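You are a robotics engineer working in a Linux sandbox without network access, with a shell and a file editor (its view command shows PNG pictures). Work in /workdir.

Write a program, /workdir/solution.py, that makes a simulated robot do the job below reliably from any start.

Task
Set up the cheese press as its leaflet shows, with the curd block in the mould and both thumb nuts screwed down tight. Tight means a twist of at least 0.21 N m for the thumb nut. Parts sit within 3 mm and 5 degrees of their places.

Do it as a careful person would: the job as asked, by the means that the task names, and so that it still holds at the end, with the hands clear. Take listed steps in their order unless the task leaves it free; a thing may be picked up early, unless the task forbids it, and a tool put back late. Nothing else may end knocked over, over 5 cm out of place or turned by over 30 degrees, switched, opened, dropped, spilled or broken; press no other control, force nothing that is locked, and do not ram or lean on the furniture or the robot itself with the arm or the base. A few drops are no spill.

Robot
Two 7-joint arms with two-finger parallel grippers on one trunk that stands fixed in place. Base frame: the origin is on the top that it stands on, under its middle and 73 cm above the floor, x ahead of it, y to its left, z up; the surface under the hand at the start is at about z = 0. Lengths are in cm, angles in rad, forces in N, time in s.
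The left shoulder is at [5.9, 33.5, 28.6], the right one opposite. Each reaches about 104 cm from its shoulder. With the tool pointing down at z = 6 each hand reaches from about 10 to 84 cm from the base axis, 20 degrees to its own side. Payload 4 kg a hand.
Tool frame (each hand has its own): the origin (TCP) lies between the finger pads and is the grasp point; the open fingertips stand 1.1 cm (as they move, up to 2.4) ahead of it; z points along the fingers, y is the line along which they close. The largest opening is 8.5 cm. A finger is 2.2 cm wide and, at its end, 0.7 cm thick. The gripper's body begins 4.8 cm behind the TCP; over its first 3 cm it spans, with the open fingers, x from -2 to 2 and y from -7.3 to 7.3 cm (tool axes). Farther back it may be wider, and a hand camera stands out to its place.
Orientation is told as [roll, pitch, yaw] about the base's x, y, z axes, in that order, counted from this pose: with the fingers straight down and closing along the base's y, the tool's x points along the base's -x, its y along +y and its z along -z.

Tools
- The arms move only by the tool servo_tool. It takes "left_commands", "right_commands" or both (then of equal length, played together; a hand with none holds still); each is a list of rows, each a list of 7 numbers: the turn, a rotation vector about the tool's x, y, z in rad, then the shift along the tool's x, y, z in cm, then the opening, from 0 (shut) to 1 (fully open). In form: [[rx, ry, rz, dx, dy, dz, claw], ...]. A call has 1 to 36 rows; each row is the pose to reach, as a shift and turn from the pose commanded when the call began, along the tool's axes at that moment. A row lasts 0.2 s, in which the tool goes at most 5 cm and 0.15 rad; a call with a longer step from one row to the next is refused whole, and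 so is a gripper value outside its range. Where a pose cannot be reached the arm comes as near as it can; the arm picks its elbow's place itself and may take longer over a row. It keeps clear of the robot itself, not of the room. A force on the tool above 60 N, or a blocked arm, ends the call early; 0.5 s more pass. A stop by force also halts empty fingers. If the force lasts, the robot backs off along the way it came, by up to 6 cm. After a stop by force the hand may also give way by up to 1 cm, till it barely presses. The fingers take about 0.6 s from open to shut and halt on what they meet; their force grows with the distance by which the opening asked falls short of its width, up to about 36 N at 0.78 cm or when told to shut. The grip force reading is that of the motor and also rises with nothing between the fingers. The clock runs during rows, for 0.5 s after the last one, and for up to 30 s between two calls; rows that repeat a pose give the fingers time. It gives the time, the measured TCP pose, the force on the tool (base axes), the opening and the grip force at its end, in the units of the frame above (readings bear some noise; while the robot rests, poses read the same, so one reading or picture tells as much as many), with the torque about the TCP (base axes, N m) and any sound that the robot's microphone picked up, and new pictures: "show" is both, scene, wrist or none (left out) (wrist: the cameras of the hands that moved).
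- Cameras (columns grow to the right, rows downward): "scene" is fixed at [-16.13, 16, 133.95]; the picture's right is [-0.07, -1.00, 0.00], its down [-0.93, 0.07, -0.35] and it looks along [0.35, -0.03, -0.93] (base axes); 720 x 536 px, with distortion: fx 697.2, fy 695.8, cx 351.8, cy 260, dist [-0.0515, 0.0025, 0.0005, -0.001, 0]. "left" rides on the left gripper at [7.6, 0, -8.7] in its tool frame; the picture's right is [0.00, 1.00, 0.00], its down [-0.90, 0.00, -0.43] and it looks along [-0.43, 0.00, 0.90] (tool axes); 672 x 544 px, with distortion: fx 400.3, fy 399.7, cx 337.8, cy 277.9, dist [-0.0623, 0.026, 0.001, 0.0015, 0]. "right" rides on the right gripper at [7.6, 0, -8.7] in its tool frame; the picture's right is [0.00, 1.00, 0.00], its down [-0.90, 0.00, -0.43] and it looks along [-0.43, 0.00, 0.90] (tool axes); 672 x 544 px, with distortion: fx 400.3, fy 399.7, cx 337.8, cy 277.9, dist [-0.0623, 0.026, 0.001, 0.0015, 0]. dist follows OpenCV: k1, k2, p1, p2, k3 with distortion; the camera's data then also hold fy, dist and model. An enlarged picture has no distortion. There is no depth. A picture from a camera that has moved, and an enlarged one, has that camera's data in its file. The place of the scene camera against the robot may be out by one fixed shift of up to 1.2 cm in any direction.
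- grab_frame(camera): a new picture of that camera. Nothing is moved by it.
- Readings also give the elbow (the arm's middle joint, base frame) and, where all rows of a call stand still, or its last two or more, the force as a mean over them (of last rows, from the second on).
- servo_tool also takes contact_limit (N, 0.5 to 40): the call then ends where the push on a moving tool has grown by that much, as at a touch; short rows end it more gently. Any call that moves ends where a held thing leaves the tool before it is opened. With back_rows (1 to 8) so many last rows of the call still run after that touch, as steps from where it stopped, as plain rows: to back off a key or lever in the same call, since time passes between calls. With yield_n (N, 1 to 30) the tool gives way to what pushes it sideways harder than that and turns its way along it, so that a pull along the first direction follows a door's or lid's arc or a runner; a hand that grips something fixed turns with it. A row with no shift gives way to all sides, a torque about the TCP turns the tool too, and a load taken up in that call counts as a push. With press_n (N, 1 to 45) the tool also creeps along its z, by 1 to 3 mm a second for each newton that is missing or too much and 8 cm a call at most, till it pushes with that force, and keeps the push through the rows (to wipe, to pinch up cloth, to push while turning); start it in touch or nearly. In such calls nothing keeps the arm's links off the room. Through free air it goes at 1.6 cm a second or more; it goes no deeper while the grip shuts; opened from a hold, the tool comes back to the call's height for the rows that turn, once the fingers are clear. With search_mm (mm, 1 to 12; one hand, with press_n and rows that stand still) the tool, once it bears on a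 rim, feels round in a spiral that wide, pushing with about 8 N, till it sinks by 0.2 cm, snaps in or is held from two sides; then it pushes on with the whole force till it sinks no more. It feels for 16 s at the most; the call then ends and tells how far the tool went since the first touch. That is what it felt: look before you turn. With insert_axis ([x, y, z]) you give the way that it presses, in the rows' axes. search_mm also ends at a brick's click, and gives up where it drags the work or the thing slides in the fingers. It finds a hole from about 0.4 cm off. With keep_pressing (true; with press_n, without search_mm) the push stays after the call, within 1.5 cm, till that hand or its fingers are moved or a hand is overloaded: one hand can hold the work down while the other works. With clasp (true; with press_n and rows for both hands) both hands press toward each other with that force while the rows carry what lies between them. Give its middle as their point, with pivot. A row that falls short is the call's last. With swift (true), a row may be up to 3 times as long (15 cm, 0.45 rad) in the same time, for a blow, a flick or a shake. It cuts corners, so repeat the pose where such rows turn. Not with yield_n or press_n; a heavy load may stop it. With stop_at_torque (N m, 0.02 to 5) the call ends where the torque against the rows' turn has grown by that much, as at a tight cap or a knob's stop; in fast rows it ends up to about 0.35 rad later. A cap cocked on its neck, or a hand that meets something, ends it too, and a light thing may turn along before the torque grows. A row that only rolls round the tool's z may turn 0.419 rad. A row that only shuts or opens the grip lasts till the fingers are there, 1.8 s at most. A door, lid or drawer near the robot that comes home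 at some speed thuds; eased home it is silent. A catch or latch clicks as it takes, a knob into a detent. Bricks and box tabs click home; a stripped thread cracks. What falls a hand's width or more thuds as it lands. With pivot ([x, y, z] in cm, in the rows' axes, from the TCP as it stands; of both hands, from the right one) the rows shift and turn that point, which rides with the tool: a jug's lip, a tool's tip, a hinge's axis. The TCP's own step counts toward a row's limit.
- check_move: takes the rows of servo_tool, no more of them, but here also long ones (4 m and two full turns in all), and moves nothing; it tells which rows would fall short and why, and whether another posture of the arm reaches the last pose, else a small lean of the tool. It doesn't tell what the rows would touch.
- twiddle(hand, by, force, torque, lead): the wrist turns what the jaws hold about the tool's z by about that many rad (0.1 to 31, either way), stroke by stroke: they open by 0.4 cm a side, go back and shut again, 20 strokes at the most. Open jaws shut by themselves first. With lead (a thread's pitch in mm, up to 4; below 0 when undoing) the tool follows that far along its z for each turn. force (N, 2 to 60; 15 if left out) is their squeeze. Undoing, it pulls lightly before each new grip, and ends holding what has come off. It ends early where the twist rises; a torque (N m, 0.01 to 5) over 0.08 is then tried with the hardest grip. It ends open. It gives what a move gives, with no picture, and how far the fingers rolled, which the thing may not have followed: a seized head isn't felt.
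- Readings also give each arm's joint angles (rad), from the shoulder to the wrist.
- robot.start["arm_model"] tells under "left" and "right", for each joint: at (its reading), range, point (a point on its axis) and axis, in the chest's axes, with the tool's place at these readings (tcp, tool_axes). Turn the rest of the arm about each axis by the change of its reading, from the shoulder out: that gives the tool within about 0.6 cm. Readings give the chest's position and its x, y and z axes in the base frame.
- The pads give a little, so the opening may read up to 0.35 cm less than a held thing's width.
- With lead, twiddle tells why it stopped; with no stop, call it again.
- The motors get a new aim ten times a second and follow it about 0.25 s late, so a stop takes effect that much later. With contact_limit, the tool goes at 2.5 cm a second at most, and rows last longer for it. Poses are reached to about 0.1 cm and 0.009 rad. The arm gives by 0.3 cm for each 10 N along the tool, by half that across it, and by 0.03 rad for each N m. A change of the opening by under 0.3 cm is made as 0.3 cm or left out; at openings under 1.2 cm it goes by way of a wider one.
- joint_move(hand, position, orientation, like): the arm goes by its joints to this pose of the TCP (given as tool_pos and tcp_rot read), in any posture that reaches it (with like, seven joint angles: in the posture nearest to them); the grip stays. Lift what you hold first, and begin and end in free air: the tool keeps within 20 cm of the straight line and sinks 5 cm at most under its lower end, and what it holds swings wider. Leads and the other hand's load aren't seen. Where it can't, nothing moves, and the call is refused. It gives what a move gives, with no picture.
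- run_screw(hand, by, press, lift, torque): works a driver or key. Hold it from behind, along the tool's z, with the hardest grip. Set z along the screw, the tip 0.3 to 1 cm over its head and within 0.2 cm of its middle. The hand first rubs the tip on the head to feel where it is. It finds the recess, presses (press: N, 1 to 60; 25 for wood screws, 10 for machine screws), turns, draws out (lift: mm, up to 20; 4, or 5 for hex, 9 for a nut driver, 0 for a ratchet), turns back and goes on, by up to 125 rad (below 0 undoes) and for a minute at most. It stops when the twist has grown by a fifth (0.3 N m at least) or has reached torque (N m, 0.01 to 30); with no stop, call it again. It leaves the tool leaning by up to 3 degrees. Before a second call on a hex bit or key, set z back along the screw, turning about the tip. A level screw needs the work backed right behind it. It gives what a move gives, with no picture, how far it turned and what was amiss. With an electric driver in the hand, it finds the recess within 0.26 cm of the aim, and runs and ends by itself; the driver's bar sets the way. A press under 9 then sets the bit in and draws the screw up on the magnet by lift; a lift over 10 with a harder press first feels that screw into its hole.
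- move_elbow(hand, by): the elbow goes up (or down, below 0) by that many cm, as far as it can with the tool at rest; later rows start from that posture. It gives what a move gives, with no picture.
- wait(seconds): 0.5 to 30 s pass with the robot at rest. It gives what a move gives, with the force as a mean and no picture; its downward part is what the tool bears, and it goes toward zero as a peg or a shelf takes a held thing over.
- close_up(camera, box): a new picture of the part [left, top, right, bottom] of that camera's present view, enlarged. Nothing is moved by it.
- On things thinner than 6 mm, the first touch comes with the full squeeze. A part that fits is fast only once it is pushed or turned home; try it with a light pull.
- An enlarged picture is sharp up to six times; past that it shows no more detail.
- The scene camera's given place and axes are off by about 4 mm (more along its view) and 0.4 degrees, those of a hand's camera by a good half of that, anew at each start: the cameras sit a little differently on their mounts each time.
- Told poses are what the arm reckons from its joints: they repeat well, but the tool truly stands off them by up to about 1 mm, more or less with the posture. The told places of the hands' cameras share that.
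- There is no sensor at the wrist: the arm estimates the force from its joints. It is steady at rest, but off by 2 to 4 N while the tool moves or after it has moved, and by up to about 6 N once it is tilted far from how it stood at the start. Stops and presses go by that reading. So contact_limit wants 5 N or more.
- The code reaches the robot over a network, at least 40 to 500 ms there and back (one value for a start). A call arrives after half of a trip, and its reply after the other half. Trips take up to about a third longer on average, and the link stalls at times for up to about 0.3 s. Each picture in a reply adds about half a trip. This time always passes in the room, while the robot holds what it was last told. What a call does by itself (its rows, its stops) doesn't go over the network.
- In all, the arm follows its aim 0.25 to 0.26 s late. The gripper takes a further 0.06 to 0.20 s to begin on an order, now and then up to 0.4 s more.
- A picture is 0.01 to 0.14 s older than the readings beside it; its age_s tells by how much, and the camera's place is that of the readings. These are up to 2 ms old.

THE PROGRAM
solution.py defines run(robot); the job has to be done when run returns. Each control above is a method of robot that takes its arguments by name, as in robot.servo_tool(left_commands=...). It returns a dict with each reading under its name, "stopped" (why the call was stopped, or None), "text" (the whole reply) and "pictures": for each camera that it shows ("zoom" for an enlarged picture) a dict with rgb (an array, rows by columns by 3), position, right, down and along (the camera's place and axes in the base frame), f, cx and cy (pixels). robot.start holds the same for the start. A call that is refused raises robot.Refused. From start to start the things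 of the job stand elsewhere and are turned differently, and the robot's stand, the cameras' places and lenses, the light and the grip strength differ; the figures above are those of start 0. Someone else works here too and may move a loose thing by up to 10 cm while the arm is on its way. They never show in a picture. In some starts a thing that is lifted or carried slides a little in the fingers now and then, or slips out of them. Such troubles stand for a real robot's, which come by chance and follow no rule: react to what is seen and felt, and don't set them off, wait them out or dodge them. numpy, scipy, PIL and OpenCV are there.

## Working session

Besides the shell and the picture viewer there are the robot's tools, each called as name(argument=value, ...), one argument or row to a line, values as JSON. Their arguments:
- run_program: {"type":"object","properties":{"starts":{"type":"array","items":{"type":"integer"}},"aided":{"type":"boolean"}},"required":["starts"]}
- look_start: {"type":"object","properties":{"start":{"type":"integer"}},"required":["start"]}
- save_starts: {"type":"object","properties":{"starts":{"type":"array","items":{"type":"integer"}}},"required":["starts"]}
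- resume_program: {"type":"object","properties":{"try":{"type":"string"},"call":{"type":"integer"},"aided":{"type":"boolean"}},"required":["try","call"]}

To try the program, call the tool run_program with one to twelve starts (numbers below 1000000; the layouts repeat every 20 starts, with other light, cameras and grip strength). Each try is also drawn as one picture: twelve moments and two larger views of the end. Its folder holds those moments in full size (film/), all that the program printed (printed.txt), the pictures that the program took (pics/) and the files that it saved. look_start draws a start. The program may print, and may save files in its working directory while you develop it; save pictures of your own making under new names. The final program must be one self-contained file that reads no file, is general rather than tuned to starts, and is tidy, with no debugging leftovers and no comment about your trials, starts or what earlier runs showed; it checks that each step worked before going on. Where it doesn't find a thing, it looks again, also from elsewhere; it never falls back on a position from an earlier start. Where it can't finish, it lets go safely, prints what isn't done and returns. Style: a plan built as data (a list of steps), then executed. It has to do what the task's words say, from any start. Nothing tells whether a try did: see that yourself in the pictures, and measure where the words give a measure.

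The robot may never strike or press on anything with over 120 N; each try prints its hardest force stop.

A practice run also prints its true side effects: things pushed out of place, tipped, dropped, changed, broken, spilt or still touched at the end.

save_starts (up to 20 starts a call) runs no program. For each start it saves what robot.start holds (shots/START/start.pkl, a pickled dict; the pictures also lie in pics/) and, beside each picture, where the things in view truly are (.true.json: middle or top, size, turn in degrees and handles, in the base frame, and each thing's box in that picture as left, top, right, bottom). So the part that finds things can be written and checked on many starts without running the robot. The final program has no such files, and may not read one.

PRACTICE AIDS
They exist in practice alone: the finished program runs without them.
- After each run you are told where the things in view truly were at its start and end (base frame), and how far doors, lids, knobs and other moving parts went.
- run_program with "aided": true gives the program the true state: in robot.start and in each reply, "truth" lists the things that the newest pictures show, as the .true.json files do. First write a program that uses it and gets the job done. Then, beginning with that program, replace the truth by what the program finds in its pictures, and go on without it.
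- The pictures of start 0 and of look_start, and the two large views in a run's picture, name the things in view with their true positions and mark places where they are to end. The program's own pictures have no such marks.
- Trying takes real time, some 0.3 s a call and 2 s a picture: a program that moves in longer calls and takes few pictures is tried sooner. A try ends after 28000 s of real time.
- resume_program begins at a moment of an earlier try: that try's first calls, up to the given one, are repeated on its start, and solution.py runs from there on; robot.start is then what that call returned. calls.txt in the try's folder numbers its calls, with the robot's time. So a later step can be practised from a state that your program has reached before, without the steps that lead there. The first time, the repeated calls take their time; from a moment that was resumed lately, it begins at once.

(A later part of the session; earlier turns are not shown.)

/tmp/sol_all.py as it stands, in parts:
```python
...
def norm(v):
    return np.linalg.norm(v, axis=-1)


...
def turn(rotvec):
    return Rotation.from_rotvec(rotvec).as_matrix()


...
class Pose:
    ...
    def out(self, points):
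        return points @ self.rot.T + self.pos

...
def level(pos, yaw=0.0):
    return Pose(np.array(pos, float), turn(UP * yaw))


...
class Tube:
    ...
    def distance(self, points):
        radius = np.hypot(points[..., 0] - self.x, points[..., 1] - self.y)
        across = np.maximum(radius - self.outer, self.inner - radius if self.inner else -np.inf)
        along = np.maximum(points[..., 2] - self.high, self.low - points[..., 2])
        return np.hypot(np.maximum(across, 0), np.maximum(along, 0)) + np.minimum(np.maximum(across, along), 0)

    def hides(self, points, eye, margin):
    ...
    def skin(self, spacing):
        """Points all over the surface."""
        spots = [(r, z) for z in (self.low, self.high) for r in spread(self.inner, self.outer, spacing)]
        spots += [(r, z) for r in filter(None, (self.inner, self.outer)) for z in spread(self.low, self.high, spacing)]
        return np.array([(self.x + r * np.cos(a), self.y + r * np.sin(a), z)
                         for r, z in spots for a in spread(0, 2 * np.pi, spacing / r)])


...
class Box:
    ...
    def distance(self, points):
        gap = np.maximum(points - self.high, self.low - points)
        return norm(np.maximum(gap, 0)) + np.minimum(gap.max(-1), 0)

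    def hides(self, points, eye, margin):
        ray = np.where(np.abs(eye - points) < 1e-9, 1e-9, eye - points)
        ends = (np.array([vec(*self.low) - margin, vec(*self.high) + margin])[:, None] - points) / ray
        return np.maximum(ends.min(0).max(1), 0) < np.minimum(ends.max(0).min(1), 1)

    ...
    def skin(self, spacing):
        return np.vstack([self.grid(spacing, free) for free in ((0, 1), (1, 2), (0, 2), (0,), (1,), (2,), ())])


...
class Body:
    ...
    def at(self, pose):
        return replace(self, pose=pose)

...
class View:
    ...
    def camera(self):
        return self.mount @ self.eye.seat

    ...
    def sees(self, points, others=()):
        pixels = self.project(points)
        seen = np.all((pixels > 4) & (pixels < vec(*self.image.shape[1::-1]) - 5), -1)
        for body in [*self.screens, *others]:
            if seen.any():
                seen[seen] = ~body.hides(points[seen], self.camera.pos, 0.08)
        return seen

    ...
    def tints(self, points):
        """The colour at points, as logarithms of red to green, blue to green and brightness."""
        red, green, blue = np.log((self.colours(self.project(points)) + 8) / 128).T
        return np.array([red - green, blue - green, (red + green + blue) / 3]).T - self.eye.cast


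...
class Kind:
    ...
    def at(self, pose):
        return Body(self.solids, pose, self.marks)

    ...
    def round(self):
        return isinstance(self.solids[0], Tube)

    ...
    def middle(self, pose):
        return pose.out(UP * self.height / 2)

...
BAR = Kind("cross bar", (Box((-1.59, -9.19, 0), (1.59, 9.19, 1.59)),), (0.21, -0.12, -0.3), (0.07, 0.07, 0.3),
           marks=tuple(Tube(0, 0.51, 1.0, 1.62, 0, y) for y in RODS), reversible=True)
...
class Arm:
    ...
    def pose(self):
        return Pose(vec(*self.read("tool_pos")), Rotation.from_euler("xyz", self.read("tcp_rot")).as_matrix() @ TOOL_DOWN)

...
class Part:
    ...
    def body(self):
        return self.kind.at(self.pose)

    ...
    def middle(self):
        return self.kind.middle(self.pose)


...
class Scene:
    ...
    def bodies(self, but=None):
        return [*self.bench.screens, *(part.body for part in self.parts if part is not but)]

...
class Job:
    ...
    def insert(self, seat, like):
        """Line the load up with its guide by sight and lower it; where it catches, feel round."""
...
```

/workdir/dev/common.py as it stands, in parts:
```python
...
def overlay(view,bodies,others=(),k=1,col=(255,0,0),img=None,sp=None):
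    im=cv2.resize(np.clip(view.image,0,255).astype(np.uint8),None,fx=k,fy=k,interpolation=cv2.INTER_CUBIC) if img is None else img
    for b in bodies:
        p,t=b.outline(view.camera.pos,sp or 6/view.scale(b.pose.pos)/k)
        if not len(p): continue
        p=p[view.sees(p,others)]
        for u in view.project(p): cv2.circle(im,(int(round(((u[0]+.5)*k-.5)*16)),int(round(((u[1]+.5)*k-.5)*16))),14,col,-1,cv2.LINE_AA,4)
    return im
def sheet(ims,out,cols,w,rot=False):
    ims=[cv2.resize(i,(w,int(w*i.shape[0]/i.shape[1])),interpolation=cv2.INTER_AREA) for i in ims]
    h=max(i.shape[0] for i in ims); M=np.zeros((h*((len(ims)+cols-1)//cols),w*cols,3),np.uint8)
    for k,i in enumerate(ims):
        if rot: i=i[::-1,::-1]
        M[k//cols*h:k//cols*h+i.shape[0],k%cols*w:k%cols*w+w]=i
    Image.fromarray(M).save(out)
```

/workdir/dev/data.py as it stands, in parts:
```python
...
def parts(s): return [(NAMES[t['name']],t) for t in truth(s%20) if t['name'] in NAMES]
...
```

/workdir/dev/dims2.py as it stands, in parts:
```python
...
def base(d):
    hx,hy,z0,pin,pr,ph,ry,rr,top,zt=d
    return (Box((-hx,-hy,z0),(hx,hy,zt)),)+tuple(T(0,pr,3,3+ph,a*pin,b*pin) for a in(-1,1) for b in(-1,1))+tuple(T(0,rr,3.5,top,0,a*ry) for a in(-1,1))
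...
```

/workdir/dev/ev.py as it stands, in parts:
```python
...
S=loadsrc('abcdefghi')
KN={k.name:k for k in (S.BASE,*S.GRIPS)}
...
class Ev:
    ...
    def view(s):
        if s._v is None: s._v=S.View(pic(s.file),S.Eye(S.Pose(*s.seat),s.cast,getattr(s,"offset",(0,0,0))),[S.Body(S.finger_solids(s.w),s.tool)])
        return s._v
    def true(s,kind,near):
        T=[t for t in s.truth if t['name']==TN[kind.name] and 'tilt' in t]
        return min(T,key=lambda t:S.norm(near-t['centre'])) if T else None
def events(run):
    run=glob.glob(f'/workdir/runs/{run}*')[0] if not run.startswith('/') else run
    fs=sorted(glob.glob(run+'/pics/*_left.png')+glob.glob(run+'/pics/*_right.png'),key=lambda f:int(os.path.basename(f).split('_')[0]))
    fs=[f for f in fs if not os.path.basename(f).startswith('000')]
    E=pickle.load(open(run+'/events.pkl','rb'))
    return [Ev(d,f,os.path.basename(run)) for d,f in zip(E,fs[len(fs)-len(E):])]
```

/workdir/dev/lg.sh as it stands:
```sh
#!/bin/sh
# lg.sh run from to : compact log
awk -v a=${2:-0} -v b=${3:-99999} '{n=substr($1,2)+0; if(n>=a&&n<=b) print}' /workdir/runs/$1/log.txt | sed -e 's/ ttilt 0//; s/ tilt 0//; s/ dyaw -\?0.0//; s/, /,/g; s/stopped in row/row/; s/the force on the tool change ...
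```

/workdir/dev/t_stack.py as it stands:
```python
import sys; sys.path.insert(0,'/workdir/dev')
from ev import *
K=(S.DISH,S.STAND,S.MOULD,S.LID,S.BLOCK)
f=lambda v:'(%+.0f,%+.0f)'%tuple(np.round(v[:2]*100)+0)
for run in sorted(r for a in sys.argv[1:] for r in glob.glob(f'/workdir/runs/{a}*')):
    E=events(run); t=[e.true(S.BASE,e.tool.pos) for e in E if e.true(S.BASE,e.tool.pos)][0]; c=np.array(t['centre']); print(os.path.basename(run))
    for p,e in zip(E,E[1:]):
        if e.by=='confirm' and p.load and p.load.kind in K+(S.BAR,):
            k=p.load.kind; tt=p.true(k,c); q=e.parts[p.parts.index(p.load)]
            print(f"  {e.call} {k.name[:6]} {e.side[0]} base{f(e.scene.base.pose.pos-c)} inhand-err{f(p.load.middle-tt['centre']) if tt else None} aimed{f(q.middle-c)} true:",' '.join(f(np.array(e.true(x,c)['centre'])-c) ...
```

```bash
cd /workdir && python dev/rep.py 028 && python dev/t_stack.py 028 | cut -c1-150
```

```text
028_start2 429 t1476 | 99:REACH 101:REACH | tw 13.0 8.7 6.3 2.8T 0.4T
028_start4 451 t1488 | 67:REACH 69:!draining:follow_press base is not where it was 209:!cross:confirm cross bar is not in its place  | tw 13.0 8.7 6.3 3.4T 0.0T
028_start5 432 t1434 | 124:!lid:take lid is not between fingers 166:relay-pressing 275:blocked-thumb(1.50) 283:blocked-thumb(1.50) | tw 8.7 6.3 6.3 1.5T 0.0T
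028_start6 434 t1085 | 43:!whey:take whey dish is not between fingers 205:!cross:confirm cross bar is not in its place  230:replan-cross 230:!cross:choose no hand can take cross bar where it lies  249:lost-cross bar 259:!cross:choose no hand can take cross bar where it lies  291:!cross:confirm cross bar is not in its place  334:!cross:confirm cross bar is not in its place  380:!cross:confirm cross bar is not in its place  399:!cross:choose no hand can take cross bar where it lies  433:!cross:confirm cross bar is not in its place  | tw 
028_start7 492 t1624 | 44:!whey:take whey dish is not between fingers 92:REACH 94:!draining:follow_press base is not where it was 200:relay-pressing 232:relay-pressing 271:!pressing:confirm pressing block is not in its place  | tw 13.0 8.7 6.3 2.6T 0.0T
028_start15 343 t1159 |  | tw 13.0 8.7 6.3 3.3T 0.0T
028_start15
  54 whey d l base(+14,+3) inhand-err(+3,+5) aimed(+16,+2) true: (+20,+0)
  72 draini l base(+10,+4) inhand-err(+8,+2) aimed(+23,+4) true: (+20,+0) (+20,+0)
  90 mould l base(+14,+3) inhand-err(+10,-3) aimed(+25,+5) true: (+20,+0) (+20,+0) (+10,+10)
  131 lid r base(+10,+4) inhand-err(-9,+3) aimed(+17,+18) true: (+20,+0) (+20,+0) (+10,+10) (+20,+20)
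  149 pressi r base(+10,+6) inhand-err(+1,+3) aimed(+22,+11) true: (+20,+0) (+20,+0) (+10,+10) (+20,+10) (+20,+0)
  168 cross  r base(+6,+6) inhand-err(+4,-6) aimed(+8,+5) true: (+20,+0) (+20,+0) (+10,+10) (+20,+10) (+20,+0)
028_start2
  88 whey d l base(+5,+0) inhand-err(-14,+2) aimed(+7,+1) true: (+20,+0)
  150 draini l base(+403,-178) inhand-err(-3,+1) aimed(+412,-184) true: (+420,-180) (+410,-180)
  168 mould l base(+403,-175) inhand-err(+4,+4) aimed(+399,-172) true: (+420,-180) (+400,-180) (+400,-170)
  207 lid r base(+398,-179) inhand-err(-5,-5) aimed(+396,-184) true: (+420,-180) (+400,-180) (+400,-170) (+400,-180)
  225 pressi r base(+400,-170) inhand-err(-4,+4) aimed(+404,-165) true: (+420,-180) (+400,-180) (+400,-170) (+400,-180) (+410,-170)
  244 cross  r base(+394,-175) inhand-err(-8,-6) aimed(+395,-175) true: (+420,-180) (+400,-180) (+400,-170) (+400,-180) (+410,-170)
028_start4
  55 whey d l base(+15,+1) inhand-err(+1,+2) aimed(+15,-2) true: (+10,+0)
  116 draini r base(+61,+38) inhand-err(+3,-1) aimed(+80,+31) true: (+90,+40) (+80,+30)
  134 mould r base(+60,+36) inhand-err(-3,+5) aimed(+76,+25) true: (+90,+40) (+80,+30) (+80,+20)
  171 lid r base(+60,+40) inhand-err(-6,-11) aimed(+74,+23) true: (+90,+40) (+80,+30) (+80,+30) (+80,+30)
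  188 pressi r base(+59,+40) inhand-err(-6,-2) aimed(+80,+24) true: (+90,+40) (+80,+30) (+80,+30) (+80,+30) (+80,+20)
  209 cross  r base(+61,+39) inhand-err(-6,-5) aimed(+63,+43) true: (+90,+40) (+80,+30) (+80,+30) (+80,+30) (+80,+20)
  254 cross  r base(+62,+39) inhand-err(+0,+2) aimed(+63,+38) true: (+90,+40) (+80,+30) (+80,+30) (+80,+30) (+80,+20)
028_start5
  54 whey d l base(+3,+2) inhand-err(-11,+6) aimed(+11,+5) true: (+20,+0)
  74 draini r base(+3,-6) inhand-err(+6,-3) aimed(+14,-7) true: (+20,+0) (+10,-10)
  92 mould r base(+2,-5) inhand-err(-5,-5) aimed(+12,-8) true: (+20,+0) (+10,-10) (+20,+0)
  166 lid r base(+1,-7) inhand-err(-5,-10) aimed(+16,-16) true: (+20,+0) (+10,-10) (+20,+0) (+20,-10)
  200 pressi r base(+5,+2) inhand-err(+1,+4) aimed(+41,-8) true: (+20,+0) (+10,-10) (+20,+0) (+30,-10) (+40,-10)
  219 cross  r base(-1,-4) inhand-err(+5,-5) aimed(+1,-6) true: (+20,+0) (+10,-10) (+20,+0) (+30,-10) (+40,+0)
028_start6
  85 whey d l base(+6,-5) inhand-err(-3,-1) aimed(+7,-2) true: (+20,-10)
  105 draini l base(+5,-6) inhand-err(-4,+8) aimed(+14,+0) true: (+20,-10) (+20,+0)
  123 mould l base(+5,-6) inhand-err(+1,+0) aimed(+16,-8) true: (+20,-10) (+20,-10) (+10,-10)
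  163 lid l base(+5,-7) inhand-err(+4,-2) aimed(+20,-13) true: (+20,-10) (+20,-10) (+10,-10) (+20,-10)
  183 pressi l base(+4,-8) inhand-err(+1,-9) aimed(+17,-18) true: (+20,-10) (+20,-10) (+10,-10) (+20,-10) (+10,-10)
  205 cross  l base(-5,-2) inhand-err(-2,-8) aimed(-7,-2) true: (+20,-10) (+20,-10) (+10,-10) (+20,-10) (+10,-10)
  291 cross  l base(+5,-11) inhand-err(-1,-8) aimed(+3,-9) true: (+20,-10) (+20,-10) (+10,-10) (+20,-10) (+10,-10)
  334 cross  l base(-3,-6) inhand-err(+3,+3) aimed(+1,-6) true: (+20,-10) (+20,-10) (+10,-10) (+20,-10) (+10,-10)
  380 cross  l base(-4,-5) inhand-err(-2,-6) aimed(-2,-3) true: (+20,-10) (+20,-10) (+10,-10) (+20,-10) (+10,-10)
  433 cross  l base(-4,-7) inhand-err(+0,+2) aimed(-4,-7) true: (+20,-10) (+30,-10) (+10,-10) (+20,-10) (+20,-10)
028_start7
  80 whey d l base(-3,+0) inhand-err(-18,-3) aimed(+0,-1) true: (+20,+0)
  141 draini r base(+63,+28) inhand-err(+1,-3) aimed(+74,+19) true: (+70,+30) (+80,+30)
  159 mould r base(+59,+30) inhand-err(-3,-2) aimed(+71,+33) true: (+70,+30) (+80,+30) (+70,+40)
  200 lid r base(+59,+32) inhand-err(-7,-9) aimed(+63,+39) true: (+70,+30) (+80,+30) (+70,+40) (+70,+50)
  271 pressi r base(+64,+34) inhand-err(+3,-2) aimed(+85,+45) true: (+70,+30) (+80,+30) (+70,+40) (+80,+40) (+80,+40)
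  300 cross  r base(+58,+31) inhand-err(+0,+1) aimed(+56,+24) true: (+70,+30) (+80,+30) (+70,+40) (+80,+40) (+80,+40)
```

```bash
cd /workdir && dev/lg.sh 028_start2 88 104 330; echo; dev/lg.sh 028_start4 55 70 330; echo; dev/lg.sh 028_start7 80 94 330; echo;  dev/lg.sh 028_start6 183 260 200
```

```text
[88 t269]   base  [0.05,-0.03,-7.83] dyaw 0.1 0.83 
[88 t269]   seated True whey dish at [40.7,13.9,4.9] err [-0.03,-0.08,-0.01] 0.76/394/0.13
[88 t269]  confirm whey dish at [40.7,13.9,4.9] err [-0.03,-0.08,-0.01] off [0.12,-0.05,-0.0]
[88 t269] CHOOSE draining stand right cost 3.0 yaw -105>135 lean 0>0 to [40.6,13.9,4.4] direct
[92 t287]   follow True draining stand at [25.3,32.4,2.2] err [-0.05,-0.04,-0.0] 0.67/360/0.03 0.67/360/0.03 +21
[98 t300]  take True w 7.23 26.0 0.56/539/0.05 j3 -1.061
[99 t303]   REACH ['right hand out of reach,approached as far as the arm can: row 6 (row 6: joint 4 at its end (1 is at the shoulder); short by 1.0 cm and 0.0 rad)'] [1.288,1.189,-1.011,0.019,1.011,1.939,0.005]
[101 t312]   REACH ['right hand out of reach,approached as far as the arm can: row 18 (row 18: joint 4 at its end (1 is at the shoulder); short by 0.7 cm and 0.07 rad)'] [1.114,1.216,-0.862,0.089,0.841,1.861,-0.147]
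[103 t315]   load draining stand at [33.1,32.1,5.4] tilt 3 err [-0.01,0.0,-0.04] ttilt 3 0.51/488/0.10 0.51/486/0.26 0.28/471/0.32

[55 t170]   base  [0.14,0.03,-7.83] dyaw 0.1 0.86 
[55 t170]   seated True whey dish at [35.7,9.1,4.9] err [0.12,0.05,-0.0] 0.69/352/0.09
[55 t170]  confirm whey dish at [35.7,9.1,4.9] err [0.12,0.05,-0.0] off [0.08,0.02,0.0]
[55 t170] CHOOSE draining stand right cost 3.6 yaw -105>-135 lean 0>0 to [35.7,9.0,4.4] direct
[60 t188]   follow True draining stand at [23.1,34.8,2.2] err [0.02,0.0,-0.01] 0.71/363/0.05 0.79/939/0.02 +2
[66 t199]  take True w 7.28 35.9 0.47/541/0.06 j3 -0.735
[67 t201]   REACH ['right hand out of reach,approached as far as the arm can: row 5 (row 5: joint 4 at its end (1 is at the shoulder); short by 2.1 cm and 0.0 rad)'] [1.319,1.248,-0.682,0.019,0.677,1.873,-0.024]
[69 t204]   load draining stand at [35.6,9.0,11.0] err [-0.06,0.02,-0.03] ttilt 2 0.55/493/0.08 0.59/489/0.26 0.59/490/0.74
[69 t204] TROUBLE in follow_press the base is not where it was 0.31/242/0.20 0.25/254/0.16 0.24/253/0.18 0.32/243/0.06 +1

[80 t238]   base  [-0.08,0.0,-7.83] 0.92 
[80 t238]   seated True whey dish at [40.6,9.0,4.9] err [-0.14,-0.01,-0.01] 0.65/352/0.14
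[80 t238]  confirm whey dish at [40.6,9.0,4.9] err [-0.14,-0.01,-0.01] off [0.14,-0.01,-0.0]
[80 t238] CHOOSE draining stand right cost 3.5 yaw -120>-135 lean 0>0 to [40.5,9.0,4.4] direct
[85 t257]   follow True draining stand at [28.5,33.0,2.2] err [-0.03,-0.01,-0.01] 0.70/364/0.05 0.79/928/0.01 +2
[91 t268]  take True w 7.15 29.0 0.60/540/0.03 j3 -0.665
[92 t271]   REACH ['right hand out of reach,approached as far as the arm can: row 5 (row 5: joint 4 at its end (1 is at the shoulder); short by 1.2 cm and 0.0 rad)'] [1.241,1.232,-0.613,0.024,0.609,1.883,-0.204]
[94 t274]   load draining stand at [40.4,8.9,10.8] err [-0.02,-0.08,-0.13] 0.63/487/0.25 0.54/478/0.03 0.54/475/0.52
[94 t274] TROUBLE in follow_press the base is not where it was 0.27/262/0.11 0.31/267/0.19 0.24/267/0.20 0.28/270/0.16 +1

[183 t453]   seated False lid at [40.7,23.8,10.3] err [0.04,-0.1,-0.01] 0.00/0/0.00
[183 t453]   base  [0.04,-0.06,-7.83] 0.86 
[183 t453]   seated True pressing block at [40.6,23.8,12.5] err [0.02,-0.1,0.0] 0.59/176/0.08
[183 t453]  confirm pressing block at [40.6,23.8,12.5] err [0.02,-0.1,0.0] off [-0.07,-0.03,0.0]
[183 t453] CHOOSE cross bar left cost 2.0 yaw 90>90 lean 26>26 to [40.5,23.9,14.6] direct
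[189 t473]   follow True cross bar at [25.5,23.9,3.0] err [-0.0,-0.08,-0.01] 0.87/208/0.06 0.76(0.59)/785/0.04 +16
[195 t485]  take True w 3.2 26.3 0.56/279/0.05 j3 -0.761
[198 t489]   load cross bar at [35.6,23.9,24.4] err [-0.02,-0.08,0.02] dyaw 0.1 0.82/160/0.19 0.79/160/0.35 0.64/161/0.83
[198 t489]   base  [-0.05,-0.02,-7.83] 0.72 
[202 t506]   lower left 0.01 F [1.1,-0.3,1.6]
[205 t510]   base  [-0.02,-0.09,-7.83] 0.82 
[205 t510]   seated False cross bar at [40.5,23.9,15.3] err [0.08,-0.19,-0.01] 0.84(0.35)/186/0.18
[205 t510] TROUBLE in confirm the cross bar is not in its place 
[206 t512]  hand freed
[215 t532]  BASE again base at [40.5,23.9,2.5] err [0.0,-0.09,-7.83] 0.81/850/0.02 +4
[215 t532]  on press False False cross bar at [40.5,23.9,15.3] err [0.08,-0.19,-0.01] 0.78(0.43)/576/0.15 0.87(0.49)/575/0.53 0.88(0.49)/575/1.12 +8
[224 t557]   follow True cross bar at [40.4,24.0,15.3] err [0.05,-0.07,-0.02] dyaw 0.1 0.80/1157/0.14 0.91(0.45)/762/0.01 +16
[224 t557]  found again cross bar at [40.4,24.0,15.3] err [0.05,-0.07,-0.02] dyaw 0.1
[224 t557] CHOOSE cross bar left cost 2.4 yaw 90>90 lean 0>0 to [40.5,23.9,14.6] direct
[230 t578]   follow True cross bar at [40.4,23.9,0.8] err [0.04,-0.16,-14.51] dyaw 0.3 0.88/163/0.03 0.85(0.28)/721/0.02 +16
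[230 t578]  take False w 4.93 0.1  j3 -0.588
[230 t578] TROUBLE in choose no hand can take the cross bar where it lies 
[231 t581]  hand freed
[240 t601]  BASE again base at [40.5,23.9,2.5] err [0.0,-0.09,-7.83] 0.62/1283/0.01 +17
[240 t601]  on press False False cross bar at [40.4,23.9,0.8] err [0.04,-0.16,-14.51] dyaw 0.3 0.83(0.37)/596/0.15 0.86(0.39)/594/0.50 0.86(0.39)/594/1.09 +8
[249 t625]   follow False cross bar at [40.4,23.9,0.8] err [0.04,-0.16,-14.51] dyaw 0.3 0.00/0/0.00 0.00/0/0.00 +64
[259 t651]  found again cross bar at [2.8,-38.9,4.9] tilt 27 err [-37.61,-62.98,-10.44] dyaw -89.5
[259 t651] TROUBLE in choose no hand can take the cross bar where it lies 
[260 t661]  hand freed
```

```bash
cd /workdir && sed -n 64,70p runs/028_start4/calls.txt; dev/lg.sh 028_start4 203 240 200; cat > /tmp/v.py <<'E'
import sys; sys.path.insert(0,'/workdir/dev')
from ev import *
ims=[]
for run in sorted(glob.glob('/workdir/runs/02[468]_*')):
    E=events(run); out=[]
    for p,e in zip(E,E[1:]):
        if e.by=='confirm' and p.load and p.load.kind is S.BAR and len(out)<2:
            b=S.BAR.at(e.scene.base.pose@S.level((0,0,13.5))); pts=b.pose.out(np.array([(x,y,1.59) for x in (-1,0,1) for y in np.arange(-6,6.1,1)])); pts=pts[e.view.sees(pts)]
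            out.append(np.median(e.view.tints(pts),0).round(2).tolist())
            if run.endswith(('028_start6','028_start4','028_start15')) and len(out)==1: ims.append(overlay(e.view,[]))
    print(os.path.basename(run),out)
sheet(ims,'/tmp/a.png',3,600)
E
python /tmp/v.py
```

```text
64 195.5 s grab_frame
65 197.4 s servo_tool
66 198.9 s servo_tool
67 201.2 s servo_tool
68 204.5 s servo_tool
69 204.7 s grab_frame
70 211.3 s servo_tool
[206 t534]   lower left 0.09 F [0.7,-0.7,-0.7]
[209 t538]   base  [-0.0,0.01,-7.83] dyaw -0.3 0.78 
[209 t538]   seated False cross bar at [36.1,9.4,15.3] err [-0.0,-0.09,-0.01] dyaw -0.3 0.88(0.30)/169/0.07
[209 t538] TROUBLE in confirm the cross bar is not in its place 
[210 t541]  hand freed
[220 t565]  BASE again base at [36.1,9.4,2.5] err [-0.02,0.02,-7.83] dyaw -0.3 0.82/807/0.02 +4
[220 t565]  on press False False cross bar at [36.1,9.4,15.3] err [-0.0,-0.09,-0.01] dyaw -0.3 0.83(0.45)/567/0.10 0.84(0.47)/567/0.43 0.85(0.47)/567/1.02 +8
[232 t599]   follow True cross bar at [36.1,9.5,15.3] err [0.01,-0.02,-0.02] dyaw -0.2 0.84/1139/0.10 0.85(0.60)/798/0.03 +16
[232 t599]  found again cross bar at [36.1,9.5,15.3] err [0.01,-0.02,-0.02] dyaw -0.2
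[232 t599] CHOOSE cross bar right cost 2.3 yaw -94>-94 lean 0>0 to [36.1,9.4,14.6] direct
[238 t620]   follow True cross bar at [36.1,9.5,15.3] err [0.03,-0.02,-0.02] dyaw -0.2 0.92/169/0.04 0.84(0.49)/768/0.02 +16
024_start0 [[0.25, -0.18, -0.43]]
024_start1 [[0.25, -0.18, -0.6]]
024_start11 []
024_start19 [[0.26, -0.18, -0.56]]
026_start11 [[0.26, -0.19, -0.67], [0.26, -0.19, -0.59]]
026_start15 [[0.26, -0.18, -0.53]]
026_start16 [[0.24, -0.17, -0.39]]
026_start18 [[0.24, -0.17, -0.38]]
026_start3 [[0.26, -0.18, -0.51]]
026_start5 []
028_start15 [[0.25, -0.18, -0.5]]
028_start2 [[0.23, -0.15, -0.38]]
028_start4 [[0.25, -0.19, -0.68], [0.25, -0.18, -0.57]]
028_start5 [[0.25, -0.18, -0.53]]
028_start6 [[0.26, -0.18, -0.55], [0.26, -0.18, -0.83]]
028_start7 [[0.26, -0.17, -0.33]]
```

View /tmp/a.png

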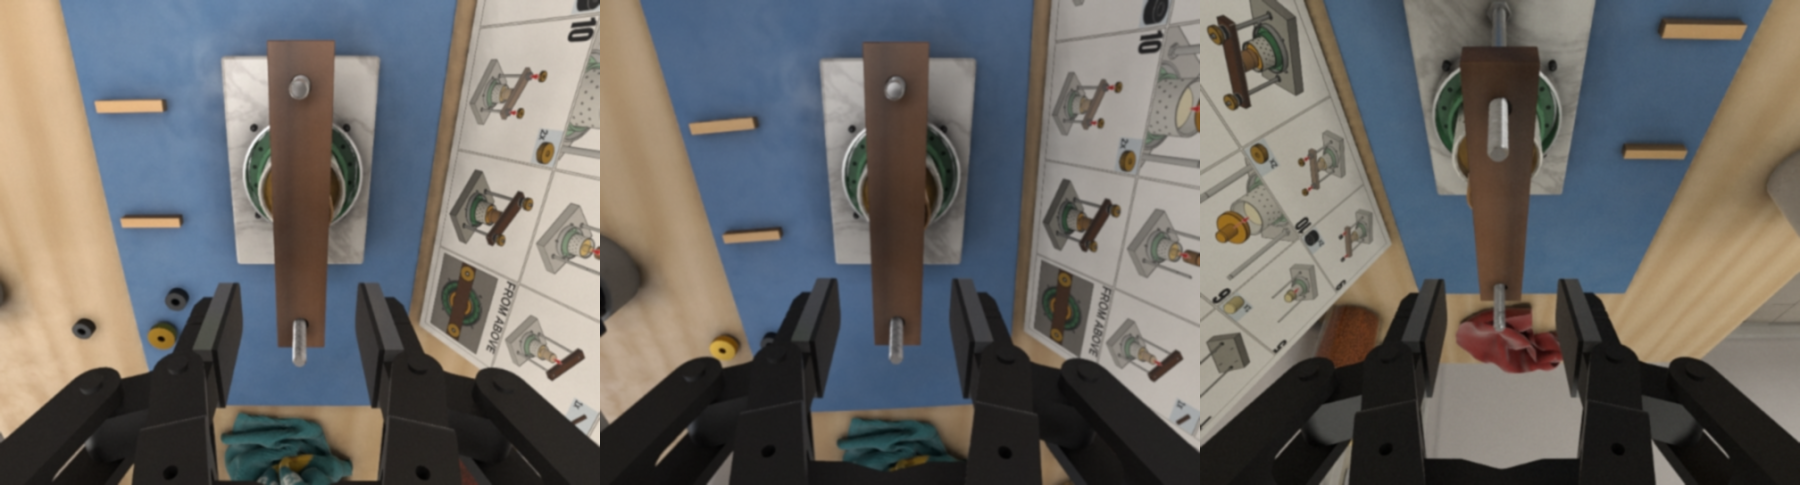

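```bash
cd /workdir && cat > dev/t_tint.py <<'E'
import sys; sys.path.insert(0,'/workdir/dev')
from ev import *
from collections import defaultdict
if not os.path.exists('/tmp/tints.pkl'):
  T=defaultdict(list)
  for run in sorted(glob.glob('/workdir/runs/02[468]_*')):
    for e in events(run)[6:]:
        for p in e.parts[1:]:
            t=e.true(p.kind,p.middle)
            if not t or S.norm(p.middle-t['centre'])>0.4: continue
            k=p.kind; body=p.body; others=e.scene.bodies(but=p); v=e.view
            pts=body.skin(float(np.clip(k.radius/5,0.25,3))); pts=pts[body.distance(pts+0.05*S.UP)>0.025]; n=len(pts)
            pts=pts[v.sees(pts,others)&~body.hides(pts,v.camera.pos,-0.02)]
            if len(pts)<max(8,0.2*n): continue
            T[k.name,'seat' if p.seat or (p.middle[2]>4.5 and p is not e.load) else 'held' if p is e.load else 'loose'].append(v.tints(pts))
        e._v=None
  pickle.dump(dict(T),open('/tmp/tints.pkl','wb'))
T=pickle.load(open('/tmp/tints.pkl','rb'))
for (n,w),L in sorted(T.items()):
    k=KN[n]; M=np.array([np.median(t,0) for t in L]); c=np.array([np.exp(-0.5*(((t-k.tint)/k.tint_range)**2).sum(1)).mean() for t in L])
    print(f'{n[:9]:9s} {w:5s} {len(L):4d}',' '.join('/'.join('%.2f'%x for x in np.percentile(M[:,i],(2,50,98))) for i in range(3)),'| match',np.percentile(c,(1,5,25,50)).round(2), k.tint if w=='held' else k.tint_range if w=='loose' else '')
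E
python dev/t_tint.py
```

```text
collar    held    37 -0.03/-0.00/0.02 -0.01/0.02/0.05 -1.54/-1.31/-0.86 | match [0.04 0.05 0.11 0.18] (-0.03, 0.04, -0.65)
collar    loose  525 -0.05/-0.03/0.01 0.01/0.05/0.07 -1.06/-0.54/-0.27 | match [0.21 0.53 0.68 0.75] (0.08, 0.09, 0.35)
collar    seat   171 -0.03/-0.01/0.02 -0.01/0.03/0.04 -1.61/-0.92/-0.45 | match [0.02 0.05 0.32 0.65] 
cross bar held    26 0.09/0.20/0.24 -0.16/-0.12/-0.07 -0.81/-0.58/-0.21 | match [0.05 0.05 0.11 0.15] (0.21, -0.12, -0.3)
cross bar loose  346 0.14/0.20/0.27 -0.19/-0.10/-0.05 -0.80/-0.27/0.00 | match [0.1  0.18 0.33 0.39] (0.07, 0.07, 0.3)
cross bar seat   357 0.13/0.20/0.24 -0.17/-0.11/-0.06 -0.69/-0.42/-0.15 | match [0.06 0.12 0.26 0.34] 
curd bloc held    20 0.05/0.06/0.07 -0.25/-0.23/-0.21 -0.31/-0.04/0.09 | match [0.18 0.28 0.36 0.49] (0.035, -0.21, 0.35)
curd bloc loose   68 0.01/0.05/0.07 -0.26/-0.23/-0.19 -0.20/0.31/0.61 | match [0.18 0.36 0.58 0.8 ] (0.04, 0.07, 0.4)
curd bloc seat    26 0.04/0.06/0.08 -0.27/-0.24/-0.21 -0.48/-0.13/0.41 | match [0.05 0.12 0.16 0.24] 
draining  held    22 -0.45/-0.43/-0.40 -0.31/-0.28/-0.26 -1.02/-0.74/-0.49 | match [0.2  0.34 0.38 0.45] (-0.42, -0.25, -0.25)
draining  loose   79 -0.46/-0.42/-0.37 -0.30/-0.27/-0.24 -0.93/-0.44/-0.08 | match [0.34 0.43 0.56 0.71] (0.14, 0.1, 0.45)
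draining  seat   446 -0.42/-0.30/-0.22 -0.27/-0.20/-0.16 -0.95/-0.64/-0.20 | match [0.14 0.18 0.24 0.32] 
lid       held    20 0.26/0.30/0.33 -1.16/-0.82/-0.58 -1.00/-0.62/-0.42 | match [0.04 0.06 0.18 0.29] (0.26, -0.88, 0)
lid       loose  195 0.21/0.26/0.30 -1.00/-0.82/-0.49 -0.56/-0.02/0.28 | match [0.17 0.35 0.73 0.87] (0.09, 0.3, 0.45)
lid       seat   218 0.19/0.26/0.31 -0.93/-0.63/-0.22 -1.41/-0.66/0.03 | match [0.01 0.01 0.03 0.11] 
mould     held    20 -0.07/0.01/0.02 -0.04/-0.02/-0.01 -0.34/0.11/0.39 | match [0.25 0.29 0.58 0.67] (-0.02, 0.02, 0.2)
mould     loose   62 -0.01/0.00/0.02 -0.03/-0.01/0.01 0.11/0.37/0.65 | match [0.61 0.63 0.69 0.75] (0.06, 0.07, 0.55)
mould     seat   571 -0.01/0.02/0.07 -0.09/-0.03/-0.01 -0.22/0.20/0.60 | match [0.15 0.27 0.46 0.56] 
pressing  held    20 0.17/0.21/0.26 -0.33/-0.27/-0.18 -0.72/-0.45/0.36 | match [0.11 0.11 0.23 0.26] (0.22, -0.32, 0.05)
pressing  loose  139 0.18/0.21/0.25 -0.35/-0.31/-0.22 -0.48/0.08/0.29 | match [0.22 0.33 0.66 0.73] (0.055, 0.085, 0.4)
pressing  seat    67 0.16/0.21/0.27 -0.33/-0.29/-0.13 -0.76/-0.05/0.45 | match [0.02 0.03 0.29 0.72] 
thumb nut held    45 0.04/0.26/0.28 -1.10/-1.02/-0.06 -1.06/-0.76/0.37 | match [0.01 0.06 0.26 0.38] (0.2, -0.85, -0.1)
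thumb nut loose  352 -0.00/0.22/0.28 -1.03/-0.84/-0.32 -0.71/-0.10/0.58 | match [0.04 0.13 0.57 0.79] (0.12, 0.3, 0.6)
thumb nut seat   265 0.18/0.26/0.28 -1.07/-1.00/-0.74 -0.84/-0.48/0.05 | match [0.19 0.34 0.46 0.6 ] 
whey dish held    20 -0.01/-0.00/0.00 0.01/0.02/0.02 -0.19/-0.03/0.15 | match [0.63 0.63 0.71 0.78] (-0.01, 0.02, 0.15)
whey dish loose   43 -0.02/-0.00/0.01 0.01/0.02/0.04 -0.12/0.10/0.64 | match [0.63 0.67 0.77 0.8 ] (0.06, 0.07, 0.5)
whey dish seat   179 -0.04/-0.02/0.00 -0.02/0.01/0.04 -0.55/0.20/0.61 | match [0.28 0.49 0.64 0.72] 
```

```bash
cd /workdir && cat > dev/t_hand.py <<'E'
import sys; sys.path.insert(0,'/workdir/dev')
from ev import *
from collections import defaultdict
f=lambda v:'(%+.0f,%+.0f)'%tuple(np.round(v[:2]*100)+0)
R=defaultdict(list); G=defaultdict(list)
for run in sorted(r for a in sys.argv[1:] for r in glob.glob(f'/workdir/runs/{a}*')):
    E=events(run)
    for p,e in zip(E,E[1:]):
        tb=e.true(S.BASE,e.tool.pos)
        if not tb: continue
        be=e.scene.base.pose.pos-tb['centre']
        if e.by=='confirm' and p.load:
            k=p.load.kind; tt=p.true(k,p.load.middle)
            if not tt or S.norm(be[:2])>0.3: continue
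            H=S.turn(S.UP*np.arctan2(-p.tool.rot[0,1],p.tool.rot[1,1]))
            side=np.sign(((p.load.middle-p.tool.pos)@H)[1]) if k is S.DISH else 1
            R[k.name].append((p.load.middle-tt['centre']-be)@H*(1,side,1))
            g={S.STAND:S.DISH,S.MOULD:S.STAND,S.LID:S.MOULD,S.BLOCK:S.LID,S.CURD:S.MOULD}.get(k)
            if g:
                q=[q for q in e.parts if q.kind is g][0]; tg=p.true(g,q.middle)
                if tg: G[k.name].append((q.middle-tg['centre']-be)@H)
for n,D in (('in hand',R),('guide',G)):
  for k,v in D.items(): v=np.array(v); print(n,k[:8],len(v),'mean',f(v.mean(0)),'sd',f(v.std(0)),' '.join(f(x) for x in v[:14]))
E
python dev/t_hand.py 028
```

```text
in hand whey dis 6 mean (+3,+13) sd (+4,+2) (+2,+11) (+11,+15) (+1,+15) (+4,+14) (+4,+9) (-3,+15)
in hand draining 6 mean (+5,+0) sd (+7,+4) (+0,+3) (+9,+6) (-3,+1) (-4,+0) (+16,-3) (+11,-5)
in hand mould 6 mean (+4,-3) sd (+5,+5) (-2,+7) (+8,-3) (-5,-9) (+5,-5) (+7,-2) (+10,-7)
in hand curd blo 6 mean (+1,-5) sd (+3,+2) (+3,-9) (+3,-5) (+2,-4) (+3,-6) (-7,-3) (+1,-2)
in hand lid 6 mean (+9,-5) sd (+6,+4) (+14,-13) (+1,-4) (+13,+0) (+6,-4) (+4,-3) (+19,-4)
in hand pressing 6 mean (+0,-1) sd (+6,+4) (+8,-4) (+5,+3) (+1,-6) (-4,+1) (+1,+4) (-11,-6)
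in hand cross ba 11 mean (+2,-3) sd (+6,+4) (+12,-2) (+2,-1) (+5,-6) (-3,-3) (+1,+6) (-6,-2) (-3,-6) (+9,-6) (-1,-2) (+9,-4) (+0,-7)
in hand collar 10 mean (+3,+0) sd (+4,+3) (+6,-4) (+3,+7) (+1,+0) (+0,-2) (+1,+0) (+5,+1) (-5,+1) (+11,-1) (+3,-2) (+6,+0)
in hand thumb nu 10 mean (+0,-2) sd (+9,+4) (-4,-3) (-6,-2) (+3,-9) (+15,-4) (+6,-3) (+3,-7) (-23,-2) (+4,+3) (+5,+6) (-2,-1)
guide draining 6 mean (+5,+1) sd (+3,+3) (-1,+4) (+4,+4) (+8,-3) (+5,-1) (+8,+1) (+8,-2)
guide mould 6 mean (+3,+1) sd (+6,+3) (+3,+3) (+4,+4) (-2,+0) (-2,+0) (-2,+6) (+14,-4)
guide curd blo 6 mean (+4,-2) sd (+4,+3) (+3,+1) (+2,-2) (-2,-9) (+6,+1) (+1,-3) (+11,-2)
guide lid 6 mean (+3,-2) sd (+5,+3) (+2,+1) (+2,-1) (-5,-8) (+5,+0) (+1,-2) (+10,-2)
guide pressing 6 mean (+6,-1) sd (+6,+4) (+7,-1) (+10,-5) (+4,+2) (+17,+3) (-3,+2) (+4,-8)
```

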